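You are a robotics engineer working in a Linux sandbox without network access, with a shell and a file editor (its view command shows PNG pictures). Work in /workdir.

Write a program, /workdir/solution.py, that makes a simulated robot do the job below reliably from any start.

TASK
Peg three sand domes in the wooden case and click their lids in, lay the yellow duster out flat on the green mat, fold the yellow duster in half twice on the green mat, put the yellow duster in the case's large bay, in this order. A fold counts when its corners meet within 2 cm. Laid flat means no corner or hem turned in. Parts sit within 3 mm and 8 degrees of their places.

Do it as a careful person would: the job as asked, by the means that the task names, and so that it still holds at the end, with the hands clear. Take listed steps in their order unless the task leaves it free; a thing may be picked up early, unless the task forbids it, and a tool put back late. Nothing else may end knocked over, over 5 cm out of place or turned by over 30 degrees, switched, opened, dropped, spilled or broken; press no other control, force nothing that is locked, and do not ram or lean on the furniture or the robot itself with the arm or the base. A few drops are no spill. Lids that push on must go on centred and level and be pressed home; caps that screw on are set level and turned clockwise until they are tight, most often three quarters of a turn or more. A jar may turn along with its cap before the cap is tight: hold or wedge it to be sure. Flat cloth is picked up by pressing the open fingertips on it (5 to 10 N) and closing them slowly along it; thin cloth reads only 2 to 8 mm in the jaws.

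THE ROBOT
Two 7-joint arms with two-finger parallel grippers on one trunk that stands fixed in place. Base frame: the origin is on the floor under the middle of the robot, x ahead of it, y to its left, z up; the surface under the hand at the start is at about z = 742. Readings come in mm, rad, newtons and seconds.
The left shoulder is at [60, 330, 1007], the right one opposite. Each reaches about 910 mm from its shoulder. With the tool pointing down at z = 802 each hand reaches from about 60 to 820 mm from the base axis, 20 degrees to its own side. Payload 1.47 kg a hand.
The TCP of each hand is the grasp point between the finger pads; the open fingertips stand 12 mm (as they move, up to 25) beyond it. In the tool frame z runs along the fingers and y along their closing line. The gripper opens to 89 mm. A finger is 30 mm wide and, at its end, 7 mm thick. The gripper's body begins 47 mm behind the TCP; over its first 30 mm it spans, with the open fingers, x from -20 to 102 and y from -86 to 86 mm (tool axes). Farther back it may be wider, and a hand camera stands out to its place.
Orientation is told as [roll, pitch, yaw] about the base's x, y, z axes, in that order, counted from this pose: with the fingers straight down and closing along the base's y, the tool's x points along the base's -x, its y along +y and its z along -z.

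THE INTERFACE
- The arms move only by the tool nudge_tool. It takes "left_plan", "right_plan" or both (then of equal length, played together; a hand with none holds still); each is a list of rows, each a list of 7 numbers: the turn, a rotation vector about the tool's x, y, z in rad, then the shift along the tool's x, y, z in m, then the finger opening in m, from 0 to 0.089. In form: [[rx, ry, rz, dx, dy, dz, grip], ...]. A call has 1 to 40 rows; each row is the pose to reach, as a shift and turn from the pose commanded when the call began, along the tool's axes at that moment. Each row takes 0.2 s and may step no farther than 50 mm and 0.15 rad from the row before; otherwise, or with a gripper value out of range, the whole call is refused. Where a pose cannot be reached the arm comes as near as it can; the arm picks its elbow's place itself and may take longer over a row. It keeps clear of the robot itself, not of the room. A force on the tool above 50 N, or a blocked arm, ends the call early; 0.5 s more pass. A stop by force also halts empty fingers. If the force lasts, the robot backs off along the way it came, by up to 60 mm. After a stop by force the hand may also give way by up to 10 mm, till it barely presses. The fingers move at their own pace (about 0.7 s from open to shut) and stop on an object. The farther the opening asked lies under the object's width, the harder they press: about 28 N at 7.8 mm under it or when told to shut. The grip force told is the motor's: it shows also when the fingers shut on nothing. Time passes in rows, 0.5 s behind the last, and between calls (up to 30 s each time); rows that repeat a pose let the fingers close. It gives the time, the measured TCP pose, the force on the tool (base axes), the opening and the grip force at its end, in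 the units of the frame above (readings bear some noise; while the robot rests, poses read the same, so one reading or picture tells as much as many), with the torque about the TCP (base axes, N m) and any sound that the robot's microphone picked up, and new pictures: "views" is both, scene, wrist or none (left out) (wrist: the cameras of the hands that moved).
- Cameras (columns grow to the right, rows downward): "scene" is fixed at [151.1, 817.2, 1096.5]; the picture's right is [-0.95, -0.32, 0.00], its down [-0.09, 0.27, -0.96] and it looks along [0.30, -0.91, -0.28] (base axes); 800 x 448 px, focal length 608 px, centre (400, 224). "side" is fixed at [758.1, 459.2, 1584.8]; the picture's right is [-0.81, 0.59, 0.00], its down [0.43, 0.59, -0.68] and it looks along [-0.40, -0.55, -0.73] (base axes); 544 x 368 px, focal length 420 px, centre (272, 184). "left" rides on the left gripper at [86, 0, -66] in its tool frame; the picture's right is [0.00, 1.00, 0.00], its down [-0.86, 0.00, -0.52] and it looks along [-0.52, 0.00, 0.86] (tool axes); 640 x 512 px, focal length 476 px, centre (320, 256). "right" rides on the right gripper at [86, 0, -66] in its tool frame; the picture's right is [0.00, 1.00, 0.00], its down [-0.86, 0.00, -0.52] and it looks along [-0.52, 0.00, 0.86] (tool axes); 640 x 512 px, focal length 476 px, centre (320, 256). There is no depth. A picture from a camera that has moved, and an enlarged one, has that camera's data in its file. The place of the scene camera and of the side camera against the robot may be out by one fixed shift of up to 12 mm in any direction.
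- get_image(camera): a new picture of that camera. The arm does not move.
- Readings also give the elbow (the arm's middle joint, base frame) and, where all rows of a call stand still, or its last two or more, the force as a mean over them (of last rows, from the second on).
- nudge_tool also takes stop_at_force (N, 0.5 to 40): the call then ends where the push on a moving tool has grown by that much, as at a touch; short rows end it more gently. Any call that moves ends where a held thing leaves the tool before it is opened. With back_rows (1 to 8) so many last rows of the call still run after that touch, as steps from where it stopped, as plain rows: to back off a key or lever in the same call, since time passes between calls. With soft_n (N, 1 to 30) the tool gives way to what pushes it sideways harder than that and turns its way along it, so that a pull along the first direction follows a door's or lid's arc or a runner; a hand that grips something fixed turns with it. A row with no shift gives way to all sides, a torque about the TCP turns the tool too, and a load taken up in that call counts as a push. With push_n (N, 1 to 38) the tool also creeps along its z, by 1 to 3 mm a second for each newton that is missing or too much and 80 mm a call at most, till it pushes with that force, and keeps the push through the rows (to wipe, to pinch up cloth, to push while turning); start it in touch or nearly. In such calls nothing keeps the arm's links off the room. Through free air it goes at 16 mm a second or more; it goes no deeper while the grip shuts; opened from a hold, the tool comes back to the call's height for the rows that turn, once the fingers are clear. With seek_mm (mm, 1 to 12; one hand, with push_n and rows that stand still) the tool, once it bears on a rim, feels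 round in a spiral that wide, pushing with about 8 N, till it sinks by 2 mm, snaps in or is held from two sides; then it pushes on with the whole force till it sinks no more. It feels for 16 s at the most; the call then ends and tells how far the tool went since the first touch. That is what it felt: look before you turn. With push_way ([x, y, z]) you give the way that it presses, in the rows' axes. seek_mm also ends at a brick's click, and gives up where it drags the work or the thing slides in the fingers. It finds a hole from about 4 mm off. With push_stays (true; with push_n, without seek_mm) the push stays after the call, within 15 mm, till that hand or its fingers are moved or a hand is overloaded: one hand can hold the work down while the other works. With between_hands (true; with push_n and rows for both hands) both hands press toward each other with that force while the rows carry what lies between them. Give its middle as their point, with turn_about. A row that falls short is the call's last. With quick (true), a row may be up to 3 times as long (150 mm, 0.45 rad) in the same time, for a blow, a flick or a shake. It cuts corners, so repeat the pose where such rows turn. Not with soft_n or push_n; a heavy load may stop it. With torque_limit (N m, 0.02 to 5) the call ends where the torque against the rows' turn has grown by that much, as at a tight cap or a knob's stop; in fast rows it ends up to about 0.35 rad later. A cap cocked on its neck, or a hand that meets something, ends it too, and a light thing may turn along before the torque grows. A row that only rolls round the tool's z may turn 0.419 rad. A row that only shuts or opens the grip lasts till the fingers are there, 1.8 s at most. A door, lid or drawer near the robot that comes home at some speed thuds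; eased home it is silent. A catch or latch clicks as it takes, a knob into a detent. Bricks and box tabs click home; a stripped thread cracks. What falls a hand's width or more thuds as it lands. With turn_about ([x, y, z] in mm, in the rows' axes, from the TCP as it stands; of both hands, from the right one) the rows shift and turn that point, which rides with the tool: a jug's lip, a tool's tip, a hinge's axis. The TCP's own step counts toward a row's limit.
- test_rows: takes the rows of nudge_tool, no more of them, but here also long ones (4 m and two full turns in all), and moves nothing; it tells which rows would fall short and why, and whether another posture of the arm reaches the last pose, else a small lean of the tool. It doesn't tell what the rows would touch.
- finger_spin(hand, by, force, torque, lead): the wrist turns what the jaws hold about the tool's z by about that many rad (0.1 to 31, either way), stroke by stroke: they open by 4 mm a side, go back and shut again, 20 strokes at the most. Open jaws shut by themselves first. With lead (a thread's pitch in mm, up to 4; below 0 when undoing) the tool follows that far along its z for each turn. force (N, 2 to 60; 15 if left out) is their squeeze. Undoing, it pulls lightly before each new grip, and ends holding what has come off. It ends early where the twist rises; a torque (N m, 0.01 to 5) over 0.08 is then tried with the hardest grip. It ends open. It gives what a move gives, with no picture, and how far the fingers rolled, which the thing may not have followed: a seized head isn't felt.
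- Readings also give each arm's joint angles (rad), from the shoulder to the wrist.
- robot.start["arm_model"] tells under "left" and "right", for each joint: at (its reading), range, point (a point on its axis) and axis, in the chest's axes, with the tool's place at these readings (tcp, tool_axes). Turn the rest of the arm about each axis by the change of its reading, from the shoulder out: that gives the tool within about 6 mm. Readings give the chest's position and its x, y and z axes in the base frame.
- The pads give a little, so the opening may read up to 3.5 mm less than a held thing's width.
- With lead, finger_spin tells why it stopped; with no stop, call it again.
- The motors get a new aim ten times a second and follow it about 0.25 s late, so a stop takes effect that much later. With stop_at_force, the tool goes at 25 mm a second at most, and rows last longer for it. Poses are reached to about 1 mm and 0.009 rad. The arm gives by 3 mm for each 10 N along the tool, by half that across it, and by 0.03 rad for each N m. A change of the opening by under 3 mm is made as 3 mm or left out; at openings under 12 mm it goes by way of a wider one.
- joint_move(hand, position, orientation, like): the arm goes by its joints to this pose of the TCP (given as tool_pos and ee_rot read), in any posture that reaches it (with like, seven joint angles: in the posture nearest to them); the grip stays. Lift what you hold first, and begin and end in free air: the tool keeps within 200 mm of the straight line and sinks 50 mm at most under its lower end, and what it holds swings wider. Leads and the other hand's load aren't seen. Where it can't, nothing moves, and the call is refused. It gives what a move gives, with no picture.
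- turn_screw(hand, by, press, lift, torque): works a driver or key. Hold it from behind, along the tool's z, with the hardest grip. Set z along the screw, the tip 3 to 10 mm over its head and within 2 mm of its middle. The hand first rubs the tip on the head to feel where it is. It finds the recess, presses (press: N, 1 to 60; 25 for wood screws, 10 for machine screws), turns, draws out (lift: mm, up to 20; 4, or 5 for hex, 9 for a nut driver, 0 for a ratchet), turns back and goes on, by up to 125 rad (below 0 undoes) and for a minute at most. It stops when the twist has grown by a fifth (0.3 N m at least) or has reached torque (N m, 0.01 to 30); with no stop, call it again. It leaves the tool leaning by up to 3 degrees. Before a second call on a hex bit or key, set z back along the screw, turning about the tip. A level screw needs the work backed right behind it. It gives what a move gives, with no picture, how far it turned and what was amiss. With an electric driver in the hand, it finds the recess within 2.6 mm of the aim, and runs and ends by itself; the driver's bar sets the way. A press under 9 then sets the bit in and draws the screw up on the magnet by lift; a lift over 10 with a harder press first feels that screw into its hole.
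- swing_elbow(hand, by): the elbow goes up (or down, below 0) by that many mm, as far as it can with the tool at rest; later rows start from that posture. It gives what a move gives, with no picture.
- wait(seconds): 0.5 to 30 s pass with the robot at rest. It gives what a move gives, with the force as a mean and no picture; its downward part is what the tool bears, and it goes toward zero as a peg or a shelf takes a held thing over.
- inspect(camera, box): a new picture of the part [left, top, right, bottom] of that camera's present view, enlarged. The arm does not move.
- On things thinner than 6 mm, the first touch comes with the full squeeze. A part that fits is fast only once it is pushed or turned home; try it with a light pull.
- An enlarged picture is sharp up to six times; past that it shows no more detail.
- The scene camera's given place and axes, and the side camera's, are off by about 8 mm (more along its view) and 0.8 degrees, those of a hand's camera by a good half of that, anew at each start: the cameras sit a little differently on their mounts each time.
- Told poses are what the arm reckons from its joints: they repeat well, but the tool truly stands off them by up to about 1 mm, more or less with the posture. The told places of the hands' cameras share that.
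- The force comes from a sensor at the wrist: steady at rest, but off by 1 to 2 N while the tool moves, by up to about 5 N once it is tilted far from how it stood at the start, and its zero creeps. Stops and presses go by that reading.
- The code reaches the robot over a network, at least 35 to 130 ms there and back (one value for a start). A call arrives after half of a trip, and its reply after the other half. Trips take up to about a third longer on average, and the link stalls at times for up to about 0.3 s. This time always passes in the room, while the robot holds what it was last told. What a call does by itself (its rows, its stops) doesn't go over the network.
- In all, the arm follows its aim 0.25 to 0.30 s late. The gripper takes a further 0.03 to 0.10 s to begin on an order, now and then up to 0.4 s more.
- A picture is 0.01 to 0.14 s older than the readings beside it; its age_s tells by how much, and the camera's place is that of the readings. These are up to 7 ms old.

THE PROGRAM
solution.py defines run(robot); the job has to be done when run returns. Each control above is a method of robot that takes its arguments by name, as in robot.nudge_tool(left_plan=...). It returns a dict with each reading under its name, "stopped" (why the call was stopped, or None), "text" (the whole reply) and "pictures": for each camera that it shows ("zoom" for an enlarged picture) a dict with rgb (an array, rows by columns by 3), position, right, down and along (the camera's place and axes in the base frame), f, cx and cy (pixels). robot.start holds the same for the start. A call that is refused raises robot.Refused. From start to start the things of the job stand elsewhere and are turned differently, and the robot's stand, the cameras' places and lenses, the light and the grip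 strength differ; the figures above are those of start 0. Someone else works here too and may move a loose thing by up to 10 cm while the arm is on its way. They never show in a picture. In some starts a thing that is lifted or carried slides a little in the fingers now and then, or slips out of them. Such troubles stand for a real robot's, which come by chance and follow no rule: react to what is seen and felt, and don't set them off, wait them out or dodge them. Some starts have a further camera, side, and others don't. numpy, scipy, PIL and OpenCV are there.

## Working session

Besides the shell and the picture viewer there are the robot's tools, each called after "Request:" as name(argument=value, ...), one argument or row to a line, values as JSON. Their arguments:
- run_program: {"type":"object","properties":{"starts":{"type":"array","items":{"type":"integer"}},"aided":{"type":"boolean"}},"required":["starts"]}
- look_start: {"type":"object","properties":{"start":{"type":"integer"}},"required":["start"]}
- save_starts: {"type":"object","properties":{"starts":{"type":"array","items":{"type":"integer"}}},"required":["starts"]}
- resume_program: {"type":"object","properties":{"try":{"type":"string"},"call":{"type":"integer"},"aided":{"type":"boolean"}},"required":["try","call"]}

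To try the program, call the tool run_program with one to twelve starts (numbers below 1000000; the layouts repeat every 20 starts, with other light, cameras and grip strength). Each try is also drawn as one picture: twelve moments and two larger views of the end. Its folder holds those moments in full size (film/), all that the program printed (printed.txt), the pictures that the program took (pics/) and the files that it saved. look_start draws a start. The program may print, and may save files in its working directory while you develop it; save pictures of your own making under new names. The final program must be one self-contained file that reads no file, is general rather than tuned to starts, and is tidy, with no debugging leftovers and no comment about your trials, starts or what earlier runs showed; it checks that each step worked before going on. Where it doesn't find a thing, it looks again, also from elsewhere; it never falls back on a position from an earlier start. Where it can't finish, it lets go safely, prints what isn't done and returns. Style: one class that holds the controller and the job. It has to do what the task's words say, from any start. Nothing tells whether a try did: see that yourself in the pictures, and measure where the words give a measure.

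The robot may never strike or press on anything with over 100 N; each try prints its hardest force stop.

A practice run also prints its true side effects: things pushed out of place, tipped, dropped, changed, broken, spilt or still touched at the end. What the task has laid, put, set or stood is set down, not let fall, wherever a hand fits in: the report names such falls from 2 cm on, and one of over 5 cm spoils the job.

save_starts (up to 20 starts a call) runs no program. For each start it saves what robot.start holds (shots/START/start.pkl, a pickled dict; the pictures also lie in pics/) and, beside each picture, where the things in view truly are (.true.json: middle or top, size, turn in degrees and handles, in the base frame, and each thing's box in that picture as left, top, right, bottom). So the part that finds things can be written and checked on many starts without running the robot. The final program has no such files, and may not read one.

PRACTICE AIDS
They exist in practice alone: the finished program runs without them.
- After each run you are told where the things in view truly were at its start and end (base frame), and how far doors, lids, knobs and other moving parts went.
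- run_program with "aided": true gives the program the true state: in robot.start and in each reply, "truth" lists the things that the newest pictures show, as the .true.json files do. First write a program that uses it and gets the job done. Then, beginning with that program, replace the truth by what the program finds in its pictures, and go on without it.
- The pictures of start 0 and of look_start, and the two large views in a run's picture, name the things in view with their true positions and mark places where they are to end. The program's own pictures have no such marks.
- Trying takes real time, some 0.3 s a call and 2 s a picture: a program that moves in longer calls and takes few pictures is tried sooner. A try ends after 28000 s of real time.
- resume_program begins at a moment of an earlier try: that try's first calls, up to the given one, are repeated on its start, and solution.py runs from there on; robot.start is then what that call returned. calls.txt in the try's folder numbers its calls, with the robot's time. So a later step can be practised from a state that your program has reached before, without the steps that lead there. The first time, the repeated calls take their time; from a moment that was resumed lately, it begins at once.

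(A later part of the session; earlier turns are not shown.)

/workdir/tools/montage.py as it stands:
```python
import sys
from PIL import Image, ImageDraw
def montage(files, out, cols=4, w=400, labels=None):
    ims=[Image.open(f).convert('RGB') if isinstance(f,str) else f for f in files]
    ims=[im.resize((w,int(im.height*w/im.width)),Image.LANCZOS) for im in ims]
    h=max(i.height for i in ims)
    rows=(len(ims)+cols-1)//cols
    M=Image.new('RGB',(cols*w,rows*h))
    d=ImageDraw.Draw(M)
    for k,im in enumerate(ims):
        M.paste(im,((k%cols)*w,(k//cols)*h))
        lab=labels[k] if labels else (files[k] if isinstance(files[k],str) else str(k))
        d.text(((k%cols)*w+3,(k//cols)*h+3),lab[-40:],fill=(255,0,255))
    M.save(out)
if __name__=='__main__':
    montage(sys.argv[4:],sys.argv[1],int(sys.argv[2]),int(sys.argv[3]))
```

Request:
run_program(
  starts=[0,6,11,16],
  aided=true,
)

```text
start 0: the program ran to its end; ended at 54 s after 24 calls; force stops 0; side effects: none; picture: runs/004_start0/film.png
truly, at the start (base frame, mm): collared sand dome middle [306.0, 269.0, 768.0], turned -93.0 degrees; collared sand dome middle [374.0, 266.0, 768.0], turned -93.0 degrees; collared sand dome middle [450.0, 255.0, 768.0], turned -39.0 degrees; cast lid middle [303.0, 211.0, 756.0], turned -93.0 degrees; cast lid middle [246.0, 292.0, 748.0], turned -35.0 degrees; cast lid middle [448.0, 198.0, 756.0], turned -23.0 degrees; yellow duster middle [467.0, -279.0, 761.0], its own corners [[425.0, -302.0, 743.0], [341.0, -322.0, 744.0], [506.0, -220.0, 775.0], [587.0, -269.0, 743.0]], 21% lying open; green mat top [591.0, 10.0, 742.0], turned -90.0 degrees; case's large bay top [427.0, 50.0, 748.0], turned -90.0 degrees; wooden case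 middle [390.0, 50.0, 754.0], turned -90.0 degrees; dome board middle [372.0, 242.0, 746.0], turned -93.0 degrees
truly, at the end (base frame, mm): collared sand dome middle [306.0, 269.0, 768.0], turned -93.0 degrees; collared sand dome middle [374.0, 266.0, 768.0], turned -93.0 degrees; collared sand dome middle [450.0, 255.0, 768.0], turned -39.0 degrees; cast lid middle [303.0, 211.0, 756.0], turned -93.0 degrees; cast lid middle [246.0, 292.0, 748.0], turned -35.0 degrees; cast lid middle [448.0, 198.0, 756.0], turned -23.0 degrees; yellow duster middle [441.0, -259.0, 745.0], its own corners [[281.0, -146.0, 749.0], [350.0, -449.0, 743.0], [412.0, -365.0, 743.0], [529.0, -105.0, 754.0]], 68% lying open; green mat top [591.0, 10.0, 742.0], turned -90.0 degrees; case's large bay top [427.0, 50.0, 748.0], turned -90.0 degrees; dome board middle [372.0, 242.0, 746.0], turned -93.0 degrees; wooden case middle [390.0, 50.0, 754.0], turned -90.0 degrees
8 left [384.0, -121.4, 1119.7] [1.4 0.  0. ] F [-0.6, -0.3, -0.7] w 3.6 ff 4.2 j [ 0.3  0.5  1.1  1.2 -0.4  1.7 -0.5] ["left joints allow a turn about the tool's z of: [2.793, -3.665]", "right joints allow a turn about the tool's z of: [3.142, -4.363]"]
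 t 43.8 right [385.7, -349.7, 1119.6] [-3.14  0.    0.  ] F [0.2, 0.2, -0.1] w 2.0 ff 27.7 j [ 0.6 -0.6 -0.5  2.1 -0.2  1.6  0.2] ["left joints allow a turn about the tool's z of: [2.793, -3.665]", "right joints allow a turn about the tool's z of: [3.142, -4.363]"]
   [call real 9.3 sim 2.3]
stretched t 46.1 left [384.6, -87.2, 1120.8] [1.4 0.  0. ] F [0.1, -1.8, 0.0] w 3.6 ff 4.5 j [ 0.1  0.4  1.1  1.3 -0.3  1.6 -0.6] ["left joints allow a turn about the tool's z of: [2.793, -3.84]", "right joints allow a turn about the tool's z of: [3.316, -4.189]", "stopped in row 2 (left hand): the force on the tool changed by as much as was asked; the commanded pose now lies on the row's line, as far along as the tool got"]
 t 46.1 right [386.0, -383.8, 1120.3] [-3.14 -0.01  0.01] F [-0.2, 1.7, 0.2] w 2.0 ff 28.0 j [ 0.6 -0.6 -0.5  2.  -0.3  1.6  0.1] ["left joints allow a turn about the tool's z of: [2.793, -3.84]", "right joints allow a turn about the tool's z of: [3.316, -4.189]", "stopped in row 2 (left hand): the force on the tool changed by as much as was asked; the commanded pose now lies on the row's line, as far along as the tool got"]
span 288.603725532907
   [pic real 1.5]
  corners [[382.0, -148.0, 862.0], [313.0, -311.0, 972.0], [373.0, -356.0, 991.0], [388.0, -70.0, 1101.0]] 0.15 1112.0
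H 233.0
   [call real 17.9 sim 4.5]
short right 2.6 0.004 ["left joints allow a turn about the tool's z of: [2.618, -4.363]", "right joints allow a turn about the tool's z of: [4.014, -2.793]"]
laid2 t 50.6 left [517.9, -110.4, 774.1] [1.4 0.  0. ] F [-0.2, -1.5, 1.2] w 4.0 ff 4.7 j [ 0.3  0.9  0.7  1.4 -0.7  1.  -0.6] ["left joints allow a turn about the tool's z of: [2.618, -4.363]", "right joints allow a turn about the tool's z of: [4.014, -2.793]"]
 t 50.6 right [518.5, -400.9, 775.2] [-3.14 -0.01  0.  ] F [-0.7, 0.7, 2.4] w 2.0 ff 27.8 j [ 0.6  0.4 -0.8  2.2  0.5  0.7 -0.5] ["left joints allow a turn about the tool's z of: [2.618, -4.363]", "right joints allow a turn about the tool's z of: [4.014, -2.793]"]
   [call real 3.5 sim 1.2]
   [call real 5.0 sim 2.4]
   [pic real 0.9]
  corners [[281.0, -146.0, 749.0], [350.0, -449.0, 743.0], [412.0, -365.0, 743.0], [529.0, -105.0, 754.0]] 0.68 761.0
real 239.09776091575623

start 6: the program ran to its end; ended at 51 s after 24 calls; force stops 0; side effects: none; picture: runs/004_start6/film.png
truly, at the start (base frame, mm): collared sand dome middle [291.0, 217.0, 765.0], turned -77.0 degrees; collared sand dome middle [404.0, 271.0, 765.0], turned -145.0 degrees; collared sand dome middle [472.0, 227.0, 768.0], turned -88.0 degrees; cast lid middle [310.0, 173.0, 756.0], turned 99.0 degrees; cast lid middle [364.0, 158.0, 756.0], turned 11.0 degrees; cast lid middle [473.0, 169.0, 756.0], turned -38.0 degrees; yellow duster middle [587.0, -358.0, 763.0], its own corners [[587.0, -390.0, 743.0], [489.0, -436.0, 747.0], [576.0, -362.0, 795.0], [721.0, -345.0, 743.0]], 26% lying open; green mat top [642.0, -40.0, 742.0], turned -90.0 degrees; case's large bay top [477.0, 0.0, 748.0], turned -90.0 degrees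; dome board middle [404.0, 201.0, 746.0], turned -88.0 degrees; wooden case middle [440.0, 0.0, 754.0], turned -90.0 degrees
truly, at the end (base frame, mm): collared sand dome middle [291.0, 217.0, 765.0], turned -77.0 degrees; collared sand dome middle [404.0, 271.0, 765.0], turned -145.0 degrees; collared sand dome middle [472.0, 227.0, 768.0], turned -88.0 degrees; cast lid middle [310.0, 173.0, 756.0], turned 99.0 degrees; cast lid middle [364.0, 158.0, 756.0], turned 11.0 degrees; cast lid middle [473.0, 169.0, 756.0], turned -38.0 degrees; yellow duster middle [506.0, -351.0, 746.0], its own corners [[530.0, -130.0, 746.0], [341.0, -360.0, 743.0], [581.0, -582.0, 743.0], [404.0, -338.0, 743.0]], 55% lying open; green mat top [642.0, -40.0, 742.0], turned -90.0 degrees; case's large bay top [477.0, 0.0, 748.0], turned -90.0 degrees; dome board middle [404.0, 201.0, 746.0], turned -88.0 degrees; wooden case middle [440.0, 0.0, 754.0], turned -90.0 degrees
 a turn about the tool's z of: [3.316, -3.665]"]
 t 39.3 right [435.7, -478.4, 1120.5] [-3.14 -0.   -0.  ] F [-0.3, 0.3, 0.3] w 2.0 ff 27.7 j [ 0.9 -0.5 -1.   1.8 -0.4  1.6  0. ] ["left joints allow a turn about the tool's z of: [2.618, -3.665]", "right joints allow a turn about the tool's z of: [3.316, -3.665]"]
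   [call real 10.4 sim 3.0]
stretched t 42.3 left [435.6, -123.3, 1119.9] [ 1.56  0.1  -0.15] F [0.4, -2.0, -0.3] w 2.0 ff 27.9 j [ 0.5  0.3  0.5  1.3 -0.1  1.4 -0.6] ["left joints allow a turn about the tool's z of: [2.793, -3.665]", "right joints allow a turn about the tool's z of: [3.316, -3.491]", "stopped in row 2 (right hand): the force on the tool changed by as much as was asked; the commanded pose now lies on the row's line, as far along as the tool got"]
 t 42.3 right [435.4, -526.0, 1120.1] [-3.14 -0.01  0.  ] F [-0.1, 1.9, -0.2] w 2.3 ff 28.2 j [ 0.9 -0.5 -1.1  1.8 -0.4  1.6 -0.1] ["left joints allow a turn about the tool's z of: [2.793, -3.665]", "right joints allow a turn about the tool's z of: [3.316, -3.491]", "stopped in row 2 (right hand): the force on the tool changed by as much as was asked; the commanded pose now lies on the row's line, as far along as the tool got"]
span 394.7000993295134
   [pic real 2.2]
  corners [[438.0, -99.0, 1094.0], [439.0, -321.0, 885.0], [424.0, -526.0, 1106.0], [453.0, -299.0, 946.0]] 0.13 1109.0
H 210.0
   [call real 21.2 sim 5.5]
laid2 t 47.8 left [521.2, -160.2, 795.0] [ 1.56 -0.   -0.  ] F [0.3, -1.2, 0.1] w 2.0 ff 27.7 j [ 0.6  0.9  0.4  1.2 -0.3  1.1 -0.6] ["left joints allow a turn about the tool's z of: [2.618, -4.014]", "right joints allow a turn about the tool's z of: [3.491, -3.316]", 'the right forearm leant on something, up to 35 N', 'stops so far: 1', 'stopped in row 18 (right hand): the arm was blocked; the commanded pose is now the measured one']
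 t 47.8 right [520.6, -554.6, 793.0] [-3.14 -0.02  0.  ] F [-0.1, 1.6, 0.0] w 2.3 ff 28.3 j [ 1.7 -0.7 -2.1  2.  -0.8  0.9  0.1] ["left joints allow a turn about the tool's z of: [2.618, -4.014]", "right joints allow a turn about the tool's z of: [3.491, -3.316]", 'the right forearm leant on something, up to 35 N', 'stops so far: 1', 'stopped in row 18 (right hand): the arm was blocked; the commanded pose is now the measured one']
   [call real 5.2 sim 1.2]
   [call real 2.7 sim 2.0]
   [pic real 1.0]
  corners [[530.0, -130.0, 746.0], [341.0, -360.0, 743.0], [581.0, -582.0, 743.0], [404.0, -338.0, 743.0]] 0.55 766.0
real 207.01822519302368

start 11: the program ran to its end; ended at 34 s after 24 calls; force stops 0; side effects: none; picture: runs/004_start11/film.png
truly, at the start (base frame, mm): collared sand dome middle [433.0, 450.0, 765.0], turned 34.0 degrees; collared sand dome middle [548.0, 441.0, 768.0], turned -93.0 degrees; collared sand dome middle [615.0, 465.0, 768.0], turned 93.0 degrees; cast lid middle [524.0, 385.0, 756.0], turned 25.0 degrees; cast lid middle [542.0, 339.0, 748.0], turned -48.0 degrees; cast lid middle [438.0, 399.0, 749.0], turned 108.0 degrees; yellow duster middle [601.0, -155.0, 763.0], its own corners [[566.0, -184.0, 743.0], [510.0, -121.0, 755.0], [673.0, -129.0, 764.0], [690.0, -229.0, 743.0]], 21% lying open; green mat top [741.0, 160.0, 742.0], turned -90.0 degrees; case's large bay top [577.0, 200.0, 748.0], turned -90.0 degrees; dome board middle [546.0, 417.0, 746.0], turned -93.0 degrees; wooden case middle [540.0, 200.0, 754.0], turned -90.0 degrees
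truly, at the end (base frame, mm): collared sand dome middle [433.0, 450.0, 765.0], turned 34.0 degrees; collared sand dome middle [548.0, 441.0, 768.0], turned -93.0 degrees; collared sand dome middle [615.0, 465.0, 768.0], turned 93.0 degrees; cast lid middle [524.0, 385.0, 756.0], turned 25.0 degrees; cast lid middle [542.0, 339.0, 748.0], turned -48.0 degrees; cast lid middle [438.0, 399.0, 749.0], turned 108.0 degrees; yellow duster middle [593.0, -148.0, 757.0], its own corners [[553.0, -170.0, 743.0], [510.0, -102.0, 768.0], [667.0, -126.0, 751.0], [696.0, -219.0, 744.0]], 24% lying open; green mat top [741.0, 160.0, 742.0], turned -90.0 degrees; case's large bay top [577.0, 200.0, 748.0], turned -90.0 degrees; wooden case middle [540.0, 200.0, 754.0], turned -90.0 degrees
H 352.0
   [call real 1.5 sim 1.0]
laid2 t 31.4 left [532.3, -64.5, 858.3] [ 1. -0. -0.] F [-0.1, -0.1, 0.6] w 0.0 ff 22.7 j [ 0.5  0.6  0.2  1.5 -0.2  1.  -1.4] ['left hand out of reach, approached as far as the arm can: row 1 (row 1: the arm would meet the other arm; short by 20.0 mm and 0.0 rad)', 'right hand out of reach, approached as far as the arm can: row 1 (row 1: the arm would meet the other arm; short by 18.0 mm and 0.0 rad)', "left joints allow a turn about the tool's z of: [1.745, -4.887]", "right joints allow a turn about the tool's z of: [2.618, -3.665]", 'stops so far: 1', 'stopped in row 1 (left hand): the arm was blocked (arm near the other arm); the commanded pose is now the measured one']
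 t 31.4 right [549.6, -33.0, 1168.9] [-3.14  0.    0.  ] F [0.0, 0.2, 0.2] w 0.0 ff 22.6 j [ 0.6  0.6 -0.1  0.7  0.1  1.9  0.5] ['left hand out of reach, approached as far as the arm can: row 1 (row 1: the arm would meet the other arm; short by 20.0 mm and 0.0 rad)', 'right hand out of reach, approached as far as the arm can: row 1 (row 1: the arm would meet the other arm; short by 18.0 mm and 0.0 rad)', "left joints allow a turn about the tool's z of: [1.745, -4.887]", "right joints allow a turn about the tool's z of: [2.618, -3.665]", 'stops so far: 1', 'stopped in row 1 (left hand): the arm was blocked (arm near the other arm); the commanded pose is now the measured one']
   [call real 1.5 sim 1.2]
   [call real 2.3 sim 1.3]
short left 437.9 2.137 ['left hand out of reach, approached as far as the arm can: row 1 (row 1: the arm would meet the other arm; short by 69.0 mm and 0.0 rad)', 'right hand out of reach, approached as far as the arm can: row 1 (row 1: the arm is stretched; short by 69.0 mm and 0.0 rad)', "left joints allow a turn about the tool's z of: [1.92, -4.887]", "right joints allow a turn about the tool's z of: [0.0, -0.698]", 'stops so far: 1']
short right 121.1 0.54 ['left hand out of reach, approached as far as the arm can: row 1 (row 1: the arm would meet the other arm; short by 69.0 mm and 0.0 rad)', 'right hand out of reach, approached as far as the arm can: row 1 (row 1: the arm is stretched; short by 69.0 mm and 0.0 rad)', "left joints allow a turn about the tool's z of: [1.92, -4.887]", "right joints allow a turn about the tool's z of: [0.0, -0.698]", 'stops so far: 1']
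   [pic real 1.0]
  corners [[553.0, -170.0, 743.0], [510.0, -102.0, 768.0], [667.0, -126.0, 751.0], [696.0, -219.0, 744.0]] 0.24 800.0
real 124.69257307052612

start 16: the program ran to its end; ended at 46 s after 24 calls; force stops 0; side effects: none; picture: runs/004_start16/film.png
truly, at the start (base frame, mm): collared sand dome middle [353.0, 412.0, 765.0], turned -12.0 degrees; collared sand dome middle [494.0, 421.0, 765.0], turned 83.0 degrees; collared sand dome middle [574.0, 385.0, 765.0], turned 27.0 degrees; cast lid middle [347.0, 313.0, 748.0], turned -37.0 degrees; cast lid middle [462.0, 278.0, 748.0], turned -108.0 degrees; cast lid middle [554.0, 304.0, 756.0], turned 1.0 degrees; yellow duster middle [577.0, -243.0, 763.0], its own corners [[565.0, -259.0, 743.0], [457.0, -271.0, 753.0], [519.0, -285.0, 777.0], [701.0, -265.0, 744.0]], 30% lying open; green mat top [691.0, 110.0, 742.0], turned -90.0 degrees; case's large bay top [527.0, 150.0, 748.0], turned -90.0 degrees; dome board middle [459.0, 356.0, 746.0], turned -94.0 degrees; wooden case middle [490.0, 150.0, 754.0], turned -90.0 degrees
truly, at the end (base frame, mm): collared sand dome middle [353.0, 412.0, 765.0], turned -12.0 degrees; collared sand dome middle [494.0, 421.0, 765.0], turned 83.0 degrees; collared sand dome middle [574.0, 385.0, 765.0], turned 27.0 degrees; cast lid middle [347.0, 313.0, 748.0], turned -37.0 degrees; cast lid middle [462.0, 278.0, 748.0], turned -108.0 degrees; cast lid middle [554.0, 304.0, 756.0], turned 1.0 degrees; yellow duster middle [466.0, -210.0, 758.0], its own corners [[440.0, -46.0, 746.0], [358.0, -228.0, 752.0], [418.0, -343.0, 744.0], [512.0, -146.0, 749.0]], 32% lying open; green mat top [691.0, 110.0, 742.0], turned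 -90.0 degrees; case's large bay top [527.0, 150.0, 748.0], turned -90.0 degrees; wooden case middle [490.0, 150.0, 754.0], turned -90.0 degrees
5 -0.2 -1.   1.7 -0.2  1.5  0.5] ["left joints allow a turn about the tool's z of: [1.92, -4.712]", "right joints allow a turn about the tool's z of: [2.618, -4.189]"]
   [call real 15.5 sim 2.8]
stretched t 41.2 left [486.1, 23.2, 1121.0] [1.32 0.   0.  ] F [0.1, -1.7, 0.2] w 2.8 ff 4.3 j [-1.9 -0.2  2.4  1.4  0.2  1.6 -1.3] ["left joints allow a turn about the tool's z of: [1.745, -4.887]", "right joints allow a turn about the tool's z of: [2.793, -4.189]", "stopped in row 2 (left hand): the force on the tool changed by as much as was asked; the commanded pose now lies on the row's line, as far along as the tool got"]
 t 41.2 right [484.2, -243.1, 1119.6] [-3.14 -0.    0.  ] F [-0.4, 1.3, 0.1] w 2.4 ff 25.2 j [ 1.4 -0.3 -1.   1.7 -0.3  1.6  0.4] ["left joints allow a turn about the tool's z of: [1.745, -4.887]", "right joints allow a turn about the tool's z of: [2.793, -4.189]", "stopped in row 2 (left hand): the force on the tool changed by as much as was asked; the commanded pose now lies on the row's line, as far along as the tool got"]
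span 258.310457924581
   [pic real 1.5]
  corners [[492.0, 49.0, 1107.0], [395.0, -211.0, 1023.0], [452.0, -204.0, 1008.0], [499.0, -83.0, 1044.0]] 0.2 1113.0
H 87.0
   [call real 12.4 sim 2.3]
laid2 t 43.5 left [462.7, 16.7, 1074.3] [1.32 0.   0.  ] F [0.4, -1.2, 0.1] w 2.8 ff 4.3 j [-1.8 -0.1  2.4  1.6  0.1  1.4 -1.2] ["left joints allow a turn about the tool's z of: [1.745, -4.887]", "right joints allow a turn about the tool's z of: [2.793, -4.189]", 'the right forearm leant on something, up to 39 N', 'hardest press of base, trunk or arm so far: 38 N', 'stops so far: 1', 'stopped in row 4 (right hand): the arm was blocked (forearm on something outside); the commanded pose is now the measured one']
 t 43.5 right [460.7, -244.0, 1073.7] [-3.13  0.   -0.  ] F [-0.7, 1.0, -0.2] w 2.4 ff 25.1 j [ 1.3 -0.4 -0.9  2.  -0.3  1.4  0.5] ["left joints allow a turn about the tool's z of: [1.745, -4.887]", "right joints allow a turn about the tool's z of: [2.793, -4.189]", 'the right forearm leant on something, up to 39 N', 'hardest press of base, trunk or arm so far: 38 N', 'stops so far: 1', 'stopped in row 4 (right hand): the arm was blocked (forearm on something outside); the commanded pose is now the measured one']
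   [call real 5.5 sim 1.2]
   [call real 2.2 sim 1.4]
   [pic real 1.0]
  corners [[440.0, -46.0, 746.0], [358.0, -228.0, 752.0], [418.0, -343.0, 744.0], [512.0, -146.0, 749.0]] 0.32 807.0
real 214.21737790107727
```

```bash
cd /workdir; ls runs; d=$(ls -d runs/004* | head -1); cat $d/printed.txt; python3 tools/montage.py tmp/a.png 5 400 runs/004*/p0*.png
```

```text
002_start17
002_start2
003_start0
004_start0
004_start11
004_start16
004_start6
   [call real 5.9 sim 2.5]
 t 2.5 right [467.0, -279.9, 949.9] [-3.02  0.    0.  ] F [-0.3, 0.2, 0.2] w 35.6 ff 0.0 j [ 0.7 -0.2 -0.6  2.3 -0.1  1.   0.1] ["left joints allow a turn about the tool's z of: [3.84, -3.84]", "right joints allow a turn about the tool's z of: [2.967, -3.84]"]
 t 2.5 left [355.4, 66.4, 1090.5] [ 2.41  0.41 -0.36] F [0.2, 0.4, -0.3] w 88.8 ff 0.0 j [-0.  -0.8  0.5  2.5  0.6  1.  -0.5] ["left joints allow a turn about the tool's z of: [3.84, -3.84]", "right joints allow a turn about the tool's z of: [2.967, -3.84]"]
   [call real 1.5 sim 0.7]
   [call real 8.1 sim 1.4]
   [call real 11.4 sim 1.4]
press t 6.0 right [467.7, -279.7, 774.1] [-3.14  0.   -0.  ] F [0.4, 0.2, 4.4] w 30.0 ff 0.4 j [ 0.7  0.2 -0.6  2.5  0.2  0.5 -0.1] ["right joints allow a turn about the tool's z of: [3.665, -3.142]"]
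   [call real 55.3 sim 8.0]
pinch t 14.0 right [468.3, -279.4, 772.9] [-3.14  0.01 -0.  ] F [0.0, 0.9, 5.2] w 4.8 ff 6.0 j [ 0.7  0.2 -0.6  2.5  0.2  0.5 -0.1] ["right joints allow a turn about the tool's z of: [3.665, -3.142]"]
   [call real 7.2 sim 1.7]
short right 2.1 0.005 ["right joints allow a turn about the tool's z of: [3.665, -3.142]"]
lifted t 15.7 right [467.6, -279.9, 796.0] [-3.15  0.   -0.  ] F [-0.3, -0.1, 0.1] w 2.0 ff 28.2 j [ 0.7  0.1 -0.6  2.5  0.1  0.6  0. ] ["right joints allow a turn about the tool's z of: [3.665, -3.142]"]
   [call real 14.3 sim 3.5]
up t 19.2 right [384.8, -151.1, 1230.7] [-3.14  0.    0.  ] F [-0.1, -0.1, -0.2] w 2.0 ff 27.9 j [ 0.8 -0.2 -0.3  1.5 -0.1  1.9  0.6] ["right joints allow a turn about the tool's z of: [2.443, -4.538]"]
   [pic real 1.6]
  corners [[374.0, -180.0, 878.0], [329.0, -118.0, 1066.0], [322.0, -130.0, 1128.0], [416.0, -168.0, 880.0]] 0.11 1223.0
H 327.0
   [call real 17.2 sim 5.0]
laid t 24.2 right [384.7, -431.2, 811.8] [-3.14  0.    0.  ] F [0.0, 0.3, 0.2] w 2.0 ff 27.4 j [ 0.6 -0.2 -1.   2.7 -0.3  0.6 -0.1] ["right joints allow a turn about the tool's z of: [3.316, -3.491]"]
   [call real 4.2 sim 1.4]
   [pic real 1.5]
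  corners [[393.0, -151.0, 743.0], [278.0, -342.0, 743.0], [301.0, -380.0, 743.0], [435.0, -141.0, 743.0]] 0.4 805.0
   [call real 10.5 sim 3.3]
   [call real 6.4 sim 1.7]
   [call real 4.9 sim 1.4]
press t 32.0 left [432.1, -167.0, 768.2] [ 1.4  0.  -0. ] F [0.1, 1.6, 7.2] w 36.8 ff 0.8 j [ 0.3  0.9  0.8  1.5 -0.8  1.  -0.4] ["left joints allow a turn about the tool's z of: [2.793, -4.363]"]
   [call real 31.0 sim 8.2]
pinch t 40.2 left [432.1, -168.4, 769.6] [ 1.4   0.   -0.01] F [0.0, -1.3, 7.3] w 4.0 ff 4.5 j [ 0.3  0.9  0.8  1.5 -0.8  1.  -0.4] ["left joints allow a turn about the tool's z of: [2.793, -4.363]"]
   [call real 6.5 sim 1.2]
short left 6.8 0.009 ["left joints allow a turn about the tool's z of: [2.793, -4.363]"]
lifted t 41.4 left [430.0, -165.7, 788.7] [ 1.4 -0.  -0. ] F [0.1, -0.3, -0.1] w 3.6 ff 4.2 j [ 0.3  0.9  0.8  1.5 -0.7  1.  -0.4] ["left joints allow a turn about the tool's z of: [2.793, -4.363]"]
   [pic real 1.0]
   [call real 11.2 sim 2.4]
both up t 43.8 left [384.0, -121.4, 1119.7] [1.4 0.  0. ] F [-0.6, -0.3, -0.7] w 3.6 ff 4.2 j [ 0.3  0.5  1.1  1.2 -0.4  1.7 -0.5] ["left joints allow a turn about the tool's z of: [2.793, -3.665]", "right joints allow a turn about the tool's z of: [3.142, -4.363]"]
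 t 43.8 right [385.7, -349.7, 1119.6] [-3.14  0.    0.  ] F [0.2, 0.2, -0.1] w 2.0 ff 27.7 j [ 0.6 -0.6 -0.5  2.1 -0.2  1.6  0.2] ["left joints allow a turn about the tool's z of: [2.793, -3.665]", "right joints allow a turn about the tool's z of: [3.142, -4.363]"]
   [call real 9.3 sim 2.3]
stretched t 46.1 left [384.6, -87.2, 1120.8] [1.4 0.  0. ] F [0.1, -1.8, 0.0] w 3.6 ff 4.5 j [ 0.1  0.4  1.1  1.3 -0.3  1.6 -0.6] ["left joints allow a turn about the tool's z of: [2.793, -3.84]", "right joints allow a turn about the tool's z of: [3.316, -4.189]", "stopped in row 2 (left hand): the force on the tool changed by as much as was asked; the commanded pose now lies on the row's line, as far along as the tool got"]
 t 46.1 right [386.0, -383.8, 1120.3] [-3.14 -0.01  0.01] F [-0.2, 1.7, 0.2] w 2.0 ff 28.0 j [ 0.6 -0.6 -0.5  2.  -0.3  1.6  0.1] ["left joints allow a turn about the tool's z of: [2.793, -3.84]", "right joints allow a turn about the tool's z of: [3.316, -4.189]", "stopped in row 2 (left hand): the force on the tool changed by as much as was asked; the commanded pose now lies on the row's line, as far along as the tool got"]
span 288.603725532907
   [pic real 1.5]
  corners [[382.0, -148.0, 862.0], [313.0, -311.0, 972.0], [373.0, -356.0, 991.0], [388.0, -70.0, 1101.0]] 0.15 1112.0
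H 233.0
   [call real 17.9 sim 4.5]
short right 2.6 0.004 ["left joints allow a turn about the tool's z of: [2.618, -4.363]", "right joints allow a turn about the tool's z of: [4.014, -2.793]"]
laid2 t 50.6 left [517.9, -110.4, 774.1] [1.4 0.  0. ] F [-0.2, -1.5, 1.2] w 4.0 ff 4.7 j [ 0.3  0.9  0.7  1.4 -0.7  1.  -0.6] ["left joints allow a turn about the tool's z of: [2.618, -4.363]", "right joints allow a turn about the tool's z of: [4.014, -2.793]"]
 t 50.6 right [518.5, -400.9, 775.2] [-3.14 -0.01  0.  ] F [-0.7, 0.7, 2.4] w 2.0 ff 27.8 j [ 0.6  0.4 -0.8  2.2  0.5  0.7 -0.5] ["left joints allow a turn about the tool's z of: [2.618, -4.363]", "right joints allow a turn about the tool's z of: [4.014, -2.793]"]
   [call real 3.5 sim 1.2]
   [call real 5.0 sim 2.4]
   [pic real 0.9]
  corners [[281.0, -146.0, 749.0], [350.0, -449.0, 743.0], [412.0, -365.0, 743.0], [529.0, -105.0, 754.0]] 0.68 761.0
real 239.09776091575623
```

View /workdir/tmp/a.png

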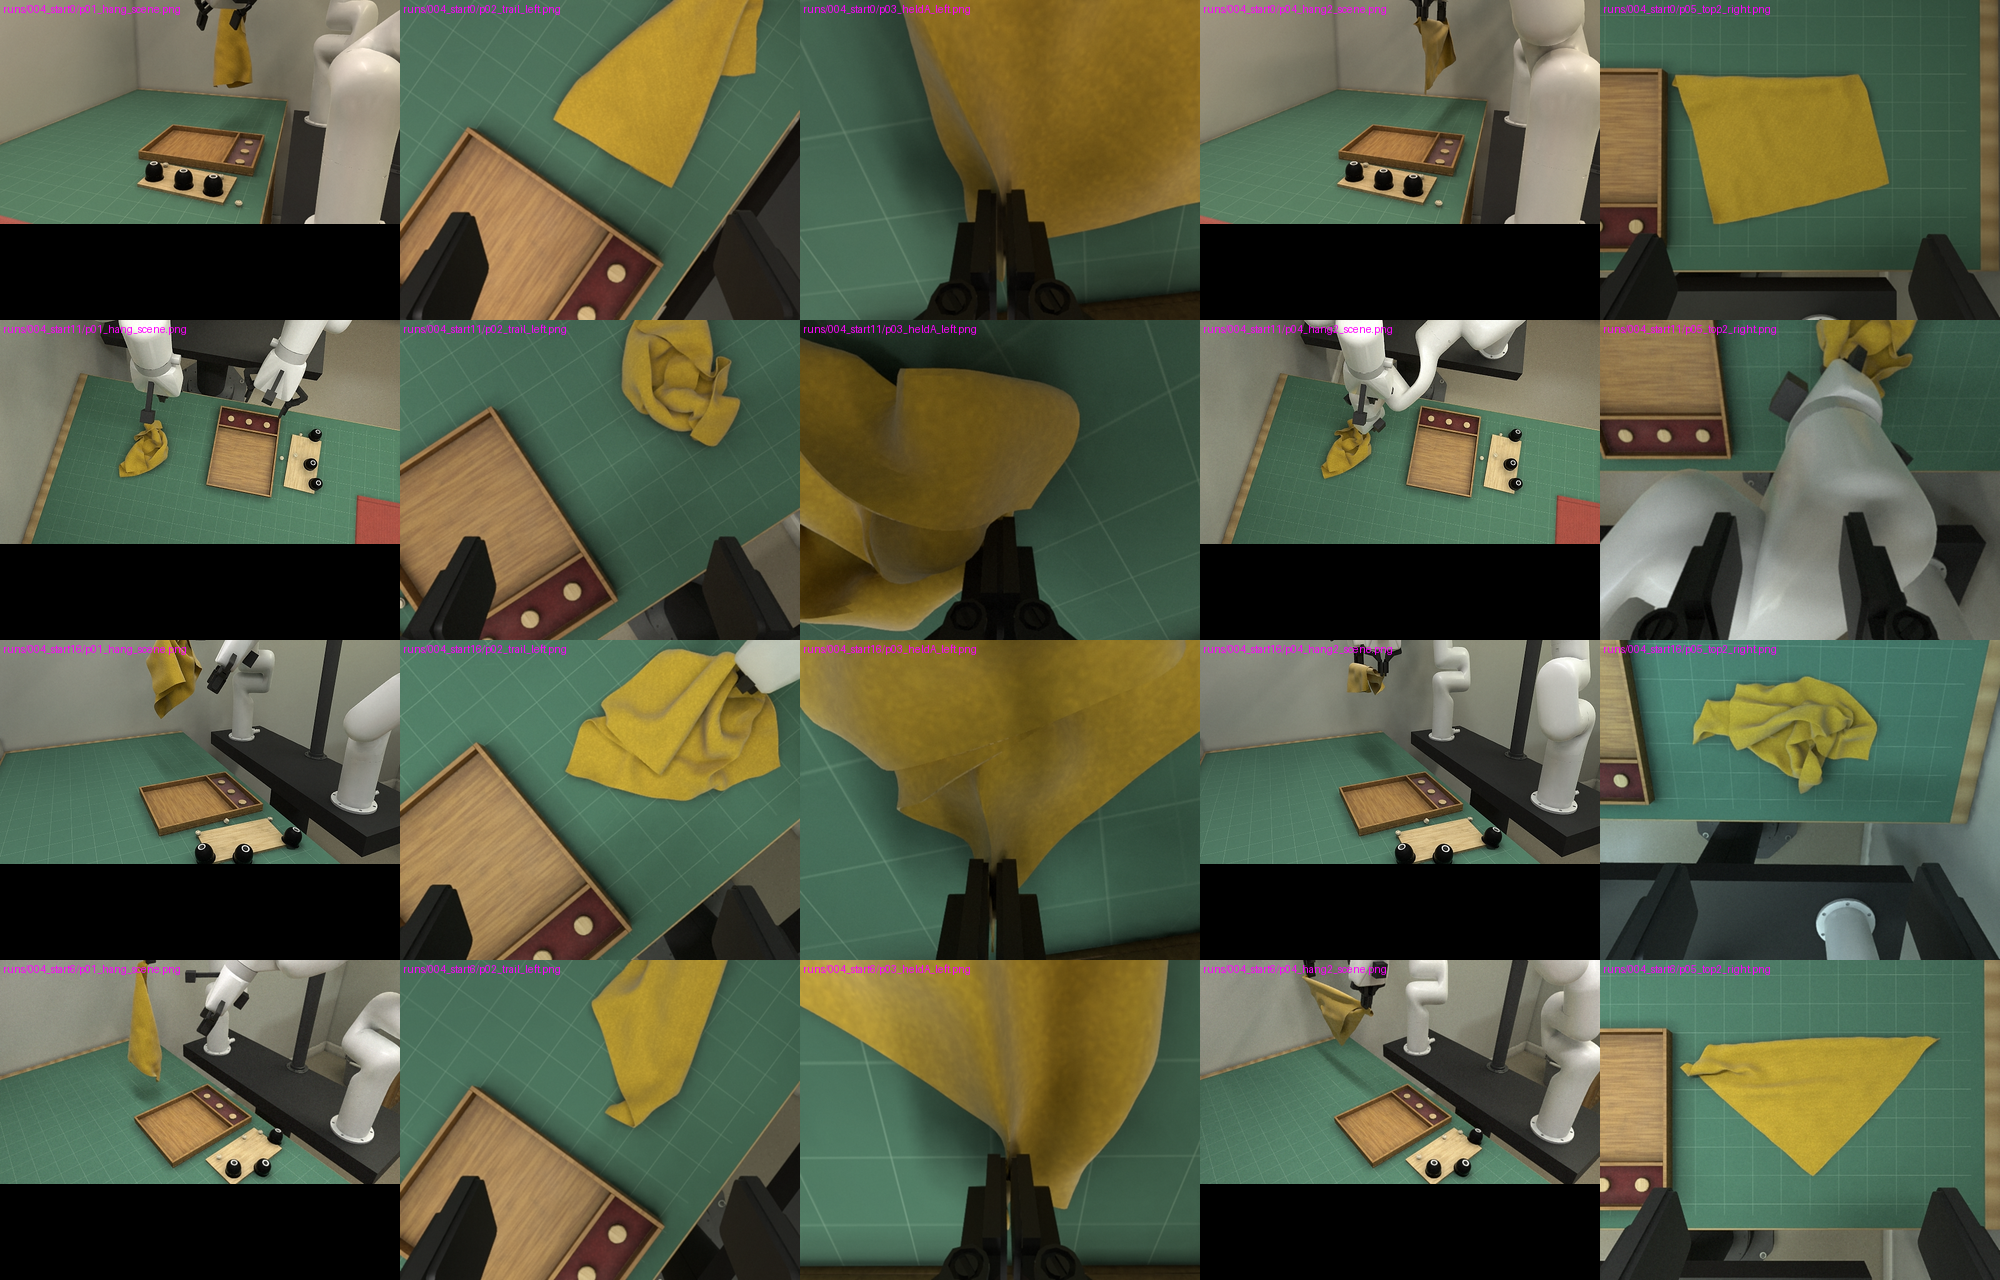

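```bash
cd /workdir && for s in 16 11 6; do echo == $s; grep -v "call real" runs/004_start$s/printed.txt | sed 's/\["left joints.*\]"\]//; s/\["right joints.*//' | cut -c1-220; done; ls runs/004_start16/film
```

```text
== 16
 t 2.5 right [577.6, -242.8, 949.9] [-2.97  0.    0.  ] F [-0.1, -0.1, 0.1] w 35.6 ff 0.1 j [ 1.1  0.4 -1.1  1.8  0.4  1.1 -0.2] 
 t 2.5 left [448.8, 156.5, 1090.8] [ 2.72  0.5  -0.22] F [0.4, 0.0, -0.2] w 88.8 ff 0.0 j [-2.   0.7  2.6  2.4 -0.6  0.9  0.4] 
press t 6.5 right [577.4, -243.2, 774.2] [-3.14  0.    0.  ] F [-0.7, 0.2, 4.2] w 30.0 ff 0.2 j [ 0.9  0.7 -0.8  2.   0.7  0.8 -0.3] 
pinch t 10.1 right [578.2, -243.8, 773.5] [-3.15 -0.   -0.  ] F [-0.5, -0.3, 5.0] w 2.4 ff 24.7 j [ 0.9  0.7 -0.8  2.   0.7  0.8 -0.3] 
short right 2.4 0.004 
lifted t 11.4 right [576.8, -243.6, 796.6] [-3.14 -0.   -0.  ] F [-0.2, -0.3, 0.0] w 2.4 ff 25.1 j [ 1.   0.6 -0.9  2.   0.6  0.8 -0.3] 
up t 15.2 right [483.8, -50.3, 1230.0] [-3.14  0.    0.  ] F [0.0, -0.1, 0.0] w 2.4 ff 25.1 j [ 1.1  0.5 -1.   0.7  0.5  2.1  0.4] 
   [pic real 1.2]
  corners [[537.0, -53.0, 952.0], [432.0, -8.0, 1122.0], [422.0, -66.0, 1115.0], [555.0, -33.0, 1034.0]] 0.14 1219.0
H 253.0
laid t 19.9 right [484.9, -260.8, 811.2] [-3.14  0.    0.  ] F [-0.1, 0.0, 0.1] w 2.4 ff 24.8 j [ 1.3  0.3 -1.1  2.4  0.4  0.7 -0.2] 
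   [pic real 1.4]
  corners [[546.0, -26.0, 752.0], [370.0, -249.0, 743.0], [468.0, -191.0, 758.0], [569.0, -122.0, 751.0]] 0.35 805.0
press t 27.1 left [541.0, -51.1, 767.7] [ 1.32  0.   -0.01] F [-1.3, 1.3, 7.5] w 36.8 ff 1.4 j [-2.1 -0.8  2.6  1.6  0.5  0.9 -1.4] 
pinch t 34.6 left [541.6, -51.6, 768.1] [ 1.32  0.01 -0.01] F [-0.1, 1.1, 7.4] w 2.8 ff 4.4 j [-2.1 -0.8  2.6  1.6  0.5  0.9 -1.4] 
short left 4.8 0.005 
lifted t 35.8 left [539.6, -50.7, 788.8] [ 1.32  0.   -0.  ] F [-0.3, 0.1, 0.4] w 2.8 ff 3.7 j [-2.1 -0.8  2.6  1.6  0.5  0.9 -1.4] 
   [pic real 1.3]
both up t 38.4 left [485.3, -20.5, 1119.3] [1.32 0.   0.  ] F [-0.1, 0.7, 0.0] w 2.8 ff 4.2 j [-1.9 -0.4  2.4  1.2  0.2  1.6 -1.3] 
 t 38.4 right [484.1, -197.8, 1119.2] [-3.14  0.    0.  ] F [0.1, -0.4, 0.1] w 2.4 ff 25.2 j [ 1.5 -0.2 -1.   1.7 -0.2  1.5  0.5] 
stretched t 41.2 left [486.1, 23.2, 1121.0] [1.32 0.   0.  ] F [0.1, -1.7, 0.2] w 2.8 ff 4.3 j [-1.9 -0.2  2.4  1.4  0.2  1.6 -1.3] ["left joints allow a turn about the tool's z of: [1.745, -4.887]", "right joints allow 
 t 41.2 right [484.2, -243.1, 1119.6] [-3.14 -0.    0.  ] F [-0.4, 1.3, 0.1] w 2.4 ff 25.2 j [ 1.4 -0.3 -1.   1.7 -0.3  1.6  0.4] ["left joints allow a turn about the tool's z of: [1.745, -4.887]", "right joints allow a 
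span 258.310457924581
   [pic real 1.5]
  corners [[492.0, 49.0, 1107.0], [395.0, -211.0, 1023.0], [452.0, -204.0, 1008.0], [499.0, -83.0, 1044.0]] 0.2 1113.0
H 87.0
laid2 t 43.5 left [462.7, 16.7, 1074.3] [1.32 0.   0.  ] F [0.4, -1.2, 0.1] w 2.8 ff 4.3 j [-1.8 -0.1  2.4  1.6  0.1  1.4 -1.2] ["left joints allow a turn about the tool's z of: [1.745, -4.887]", "right joints allow a tu
 t 43.5 right [460.7, -244.0, 1073.7] [-3.13  0.   -0.  ] F [-0.7, 1.0, -0.2] w 2.4 ff 25.1 j [ 1.3 -0.4 -0.9  2.  -0.3  1.4  0.5] ["left joints allow a turn about the tool's z of: [1.745, -4.887]", "right joints allow a
   [pic real 1.0]
  corners [[440.0, -46.0, 746.0], [358.0, -228.0, 752.0], [418.0, -343.0, 744.0], [512.0, -146.0, 749.0]] 0.32 807.0
real 214.21737790107727
== 11
 t 2.6 right [601.3, -155.3, 949.7] [-2.83  0.    0.  ] F [-0.1, 0.1, 0.0] w 35.7 ff 0.0 j [ 0.5  0.4 -0.2  1.6  0.1  1.2 -0. ] 
 t 2.6 left [497.4, 201.3, 1091.4] [ 2.85  0.52 -0.15] F [0.3, 1.3, 0.4] w 88.8 ff 0.1 j [ 0.3 -0.5 -0.   2.3 -0.   0.7  0. ] 
press t 6.8 right [602.0, -155.0, 771.0] [-3.15  0.   -0.  ] F [-0.2, 0.0, 3.2] w 29.7 ff 0.1 j [ 0.5  0.6 -0.2  1.8  0.2  0.7  0.2] 
pinch t 10.2 right [602.2, -155.5, 769.6] [-3.14 -0.   -0.  ] F [-0.2, -0.7, 4.7] w 0.0 ff 22.9 j [ 0.5  0.6 -0.2  1.8  0.2  0.7  0.2] 
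short right 3.1 0.002 
lifted t 11.5 right [600.6, -155.2, 792.0] [-3.14 -0.   -0.  ] F [-0.2, 0.4, 0.1] w 0.0 ff 22.7 j [ 0.5  0.6 -0.2  1.8  0.2  0.8  0.2] 
short right 73.8 0.006 ['right hand out of reach, approached as far as the arm can: row 11 (row 11: the arm is stretched; short by 31.0 mm and 0.0 rad)', "right joints allow a turn about the tool's z of: [2.618, -3.665]"
up t 14.4 right [556.3, -54.6, 1185.2] [-3.14  0.01  0.  ] F [0.1, -0.1, -0.1] w 0.0 ff 23.0 j [ 0.5  0.7 -0.1  0.4  0.1  2.   0.5] ['right hand out of reach, approached as far as the arm can: row 11 (row 11: the arm is 
   [pic real 1.1]
  corners [[563.0, -177.0, 743.0], [518.0, -111.0, 767.0], [679.0, -133.0, 755.0], [692.0, -229.0, 744.0]] 0.23 802.0
H 462.0
short right 516.0 0.002 ['right hand out of reach, approached as far as the arm can: row 1 (row 1: the arm is stretched; short by 28.0 mm and 0.0 rad)', "right joints allow a turn about the tool's z of: [2.618, -3.665]"]
laid t 15.6 right [555.3, -52.9, 1185.0] [-3.14  0.   -0.  ] F [-0.2, 0.4, 0.4] w 0.0 ff 22.6 j [ 0.5  0.7 -0.1  0.4  0.1  2.   0.5] ['right hand out of reach, approached as far as the arm can: row 1 (row 1: the arm is s
   [pic real 1.0]
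  corners [[563.0, -177.0, 743.0], [518.0, -111.0, 767.0], [679.0, -133.0, 755.0], [692.0, -229.0, 744.0]] 0.23 802.0
press t 22.8 left [532.7, -90.3, 768.4] [ 1.  0. -0.] F [-0.4, -0.2, 3.0] w 36.3 ff 0.1 j [ 0.6  0.8  0.2  1.5 -0.2  0.9 -1.3] 
pinch t 27.0 left [533.9, -90.7, 767.7] [ 1.01  0.   -0.  ] F [0.0, 0.8, 7.8] w 0.0 ff 22.2 j [ 0.6  0.8  0.2  1.5 -0.2  0.9 -1.3] 
short left 5.4 0.007 
lifted t 28.2 left [532.0, -89.4, 787.8] [ 1. -0. -0.] F [0.0, 0.1, 0.2] w 0.0 ff 22.6 j [ 0.6  0.8  0.2  1.5 -0.2  0.9 -1.3] 
   [pic real 1.1]
short left 278.3 0.003 ['left hand out of reach, approached as far as the arm can: row 2 (row 2: the arm would meet the other arm; short by 14.0 mm and 0.0 rad)', "left joints allow a turn about the tool's z of: [0.175, 
short right 78.6 0.0 ['left hand out of reach, approached as far as the arm can: row 2 (row 2: the arm would meet the other arm; short by 14.0 mm and 0.0 rad)', "left joints allow a turn about the tool's z of: [0.175, -4
both up t 29.6 left [532.2, -64.4, 858.2] [ 1. -0. -0.] F [-0.3, -0.1, 0.3] w 0.0 ff 22.5 j [ 0.5  0.6  0.2  1.5 -0.2  1.  -1.4] ['left hand out of reach, approached as far as the arm can: row 2 (row 2: the arm would mee
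 t 29.6 right [549.3, -33.1, 1169.0] [-3.14  0.   -0.  ] F [0.0, 0.4, 0.3] w 0.0 ff 22.4 j [ 0.6  0.6 -0.1  0.7  0.1  1.9  0.5] ['left hand out of reach, approached as far as the arm can: row 2 (row 2: the arm would meet
short left 309.0 0.003 ['left hand out of reach, approached as far as the arm can: row 1 (row 1: the arm would meet the other arm; short by 44.0 mm and 0.0 rad)', 'right hand out of reach, approached as far as the arm ca
short right 52.1 0.002 ['left hand out of reach, approached as far as the arm can: row 1 (row 1: the arm would meet the other arm; short by 44.0 mm and 0.0 rad)', 'right hand out of reach, approached as far as the arm ca
stretched t 30.4 left [532.4, -64.5, 858.4] [ 1. -0. -0.] F [-0.1, 0.0, 0.6] w 0.0 ff 22.5 j [ 0.5  0.6  0.2  1.5 -0.2  1.  -1.4] ['left hand out of reach, approached as far as the arm can: row 1 (row 1: the arm would me
 t 30.4 right [549.6, -33.1, 1169.0] [-3.14  0.    0.  ] F [-0.2, 0.4, 0.2] w 0.0 ff 22.6 j [ 0.6  0.6 -0.1  0.7  0.1  1.9  0.5] ['left hand out of reach, approached as far as the arm can: row 1 (row 1: the arm would mee
span 304.6566167539079
   [pic real 1.1]
  corners [[553.0, -170.0, 743.0], [510.0, -102.0, 768.0], [667.0, -126.0, 751.0], [696.0, -219.0, 744.0]] 0.24 800.0
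H 352.0
laid2 t 31.4 left [532.3, -64.5, 858.3] [ 1. -0. -0.] F [-0.1, -0.1, 0.6] w 0.0 ff 22.7 j [ 0.5  0.6  0.2  1.5 -0.2  1.  -1.4] ['left hand out of reach, approached as far as the arm can: row 1 (row 1: the arm would meet 
 t 31.4 right [549.6, -33.0, 1168.9] [-3.14  0.    0.  ] F [0.0, 0.2, 0.2] w 0.0 ff 22.6 j [ 0.6  0.6 -0.1  0.7  0.1  1.9  0.5] ['left hand out of reach, approached as far as the arm can: row 1 (row 1: the arm would meet
short left 437.9 2.137 ['left hand out of reach, approached as far as the arm can: row 1 (row 1: the arm would meet the other arm; short by 69.0 mm and 0.0 rad)', 'right hand out of reach, approached as far as the arm ca
short right 121.1 0.54 ['left hand out of reach, approached as far as the arm can: row 1 (row 1: the arm would meet the other arm; short by 69.0 mm and 0.0 rad)', 'right hand out of reach, approached as far as the arm ca
   [pic real 1.0]
  corners [[553.0, -170.0, 743.0], [510.0, -102.0, 768.0], [667.0, -126.0, 751.0], [696.0, -219.0, 744.0]] 0.24 800.0
real 124.69257307052612
== 6
 t 2.7 right [587.4, -359.0, 950.1] [-3.19  0.    0.  ] F [-0.2, 0.0, 0.1] w 35.6 ff 0.1 j [ 0.8  0.4 -1.   1.8  0.3  1.1 -0.2] 
 t 2.7 left [405.5, 16.0, 1090.3] [ 2.41  0.4  -0.37] F [-0.3, 0.0, 0.0] w 88.8 ff 0.0 j [ 0.5 -0.4  0.2  2.3  0.2  0.7 -0.1] 
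press t 7.0 right [587.2, -359.2, 771.7] [-3.14 -0.   -0.  ] F [-0.9, 0.5, 4.3] w 30.0 ff 0.4 j [ 0.6  0.6 -0.8  2.   0.6  0.8 -0.5] 
pinch t 10.4 right [587.7, -358.7, 771.3] [-3.14  0.01  0.  ] F [-0.5, 0.7, 5.5] w 2.0 ff 27.9 j [ 0.6  0.6 -0.8  2.   0.6  0.8 -0.5] 
lifted t 11.7 right [586.8, -358.7, 794.7] [-3.14  0.01  0.  ] F [0.1, 0.0, 0.2] w 2.0 ff 27.5 j [ 0.7  0.6 -0.8  2.   0.6  0.8 -0.4] 
short right 2.6 0.006 
up t 15.6 right [437.4, -199.1, 1229.4] [-3.14 -0.01 -0.  ] F [0.0, -0.1, -0.1] w 2.0 ff 28.1 j [ 1.2 -0.2 -0.7  1.4 -0.1  1.9  0.4] 
   [pic real 1.4]
  corners [[454.0, -204.0, 793.0], [466.0, -231.0, 911.0], [426.0, -200.0, 1216.0], [452.0, -215.0, 928.0]] 0.09 1216.0
H 412.0
short right 2.6 0.002 
laid t 21.0 right [433.9, -559.6, 810.4] [-3.14 -0.   -0.  ] F [-0.2, 0.3, 0.2] w 2.0 ff 27.8 j [ 1.3 -0.6 -1.8  2.3 -0.8  0.8  0. ] 
   [pic real 1.4]
  corners [[435.0, -187.0, 747.0], [450.0, -310.0, 743.0], [422.0, -560.0, 797.0], [463.0, -361.0, 744.0]] 0.34 797.0
press t 27.1 left [434.8, -213.1, 770.5] [ 1.57 -0.   -0.  ] F [0.0, 1.7, 7.0] w 36.4 ff 0.8 j [ 0.7  0.9  0.4  1.3 -0.4  1.  -0.4] 
pinch t 34.7 left [434.1, -214.0, 771.5] [ 1.56  0.   -0.  ] F [-1.5, 1.0, 7.7] w 6.4 ff 7.1 j [ 0.7  0.9  0.4  1.3 -0.4  1.  -0.4] 
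short left 5.9 0.005 
lifted t 36.5 left [434.2, -212.0, 790.9] [1.56 0.   0.  ] F [-0.1, -0.2, -0.3] w 2.0 ff 27.8 j [ 0.7  0.9  0.4  1.3 -0.4  1.  -0.4] 
   [pic real 1.3]
both up t 39.3 left [436.0, -169.5, 1120.0] [ 1.56  0.11 -0.14] F [0.0, 0.2, -0.3] w 2.0 ff 28.1 j [ 0.6  0.5  0.5  1.1 -0.2  1.5 -0.5] 
 t 39.3 right [435.7, -478.4, 1120.5] [-3.14 -0.   -0.  ] F [-0.3, 0.3, 0.3] w 2.0 ff 27.7 j [ 0.9 -0.5 -1.   1.8 -0.4  1.6  0. ] 
stretched t 42.3 left [435.6, -123.3, 1119.9] [ 1.56  0.1  -0.15] F [0.4, -2.0, -0.3] w 2.0 ff 27.9 j [ 0.5  0.3  0.5  1.3 -0.1  1.4 -0.6] ["left joints allow a turn about the tool's z of: [2.793, -3.665]", "right joints
 t 42.3 right [435.4, -526.0, 1120.1] [-3.14 -0.01  0.  ] F [-0.1, 1.9, -0.2] w 2.3 ff 28.2 j [ 0.9 -0.5 -1.1  1.8 -0.4  1.6 -0.1] ["left joints allow a turn about the tool's z of: [2.793, -3.665]", "right joints allow a
span 394.7000993295134
   [pic real 2.2]
  corners [[438.0, -99.0, 1094.0], [439.0, -321.0, 885.0], [424.0, -526.0, 1106.0], [453.0, -299.0, 946.0]] 0.13 1109.0
H 210.0
laid2 t 47.8 left [521.2, -160.2, 795.0] [ 1.56 -0.   -0.  ] F [0.3, -1.2, 0.1] w 2.0 ff 27.7 j [ 0.6  0.9  0.4  1.2 -0.3  1.1 -0.6] ["left joints allow a turn about the tool's z of: [2.618, -4.014]", "right joints allow
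 t 47.8 right [520.6, -554.6, 793.0] [-3.14 -0.02  0.  ] F [-0.1, 1.6, 0.0] w 2.3 ff 28.3 j [ 1.7 -0.7 -2.1  2.  -0.8  0.9  0.1] ["left joints allow a turn about the tool's z of: [2.618, -4.014]", "right joints allow a t
   [pic real 1.0]
  corners [[530.0, -130.0, 746.0], [341.0, -360.0, 743.0], [581.0, -582.0, 743.0], [404.0, -338.0, 743.0]] 0.55 766.0
real 207.01822519302368
00_0s.png
01_5s.png
02_11s.png
03_11s.png
04_15s.png
05_21s.png
06_27s.png
07_35s.png
08_41s.png
09_41s.png
10_41s.png
11_46s.png
```

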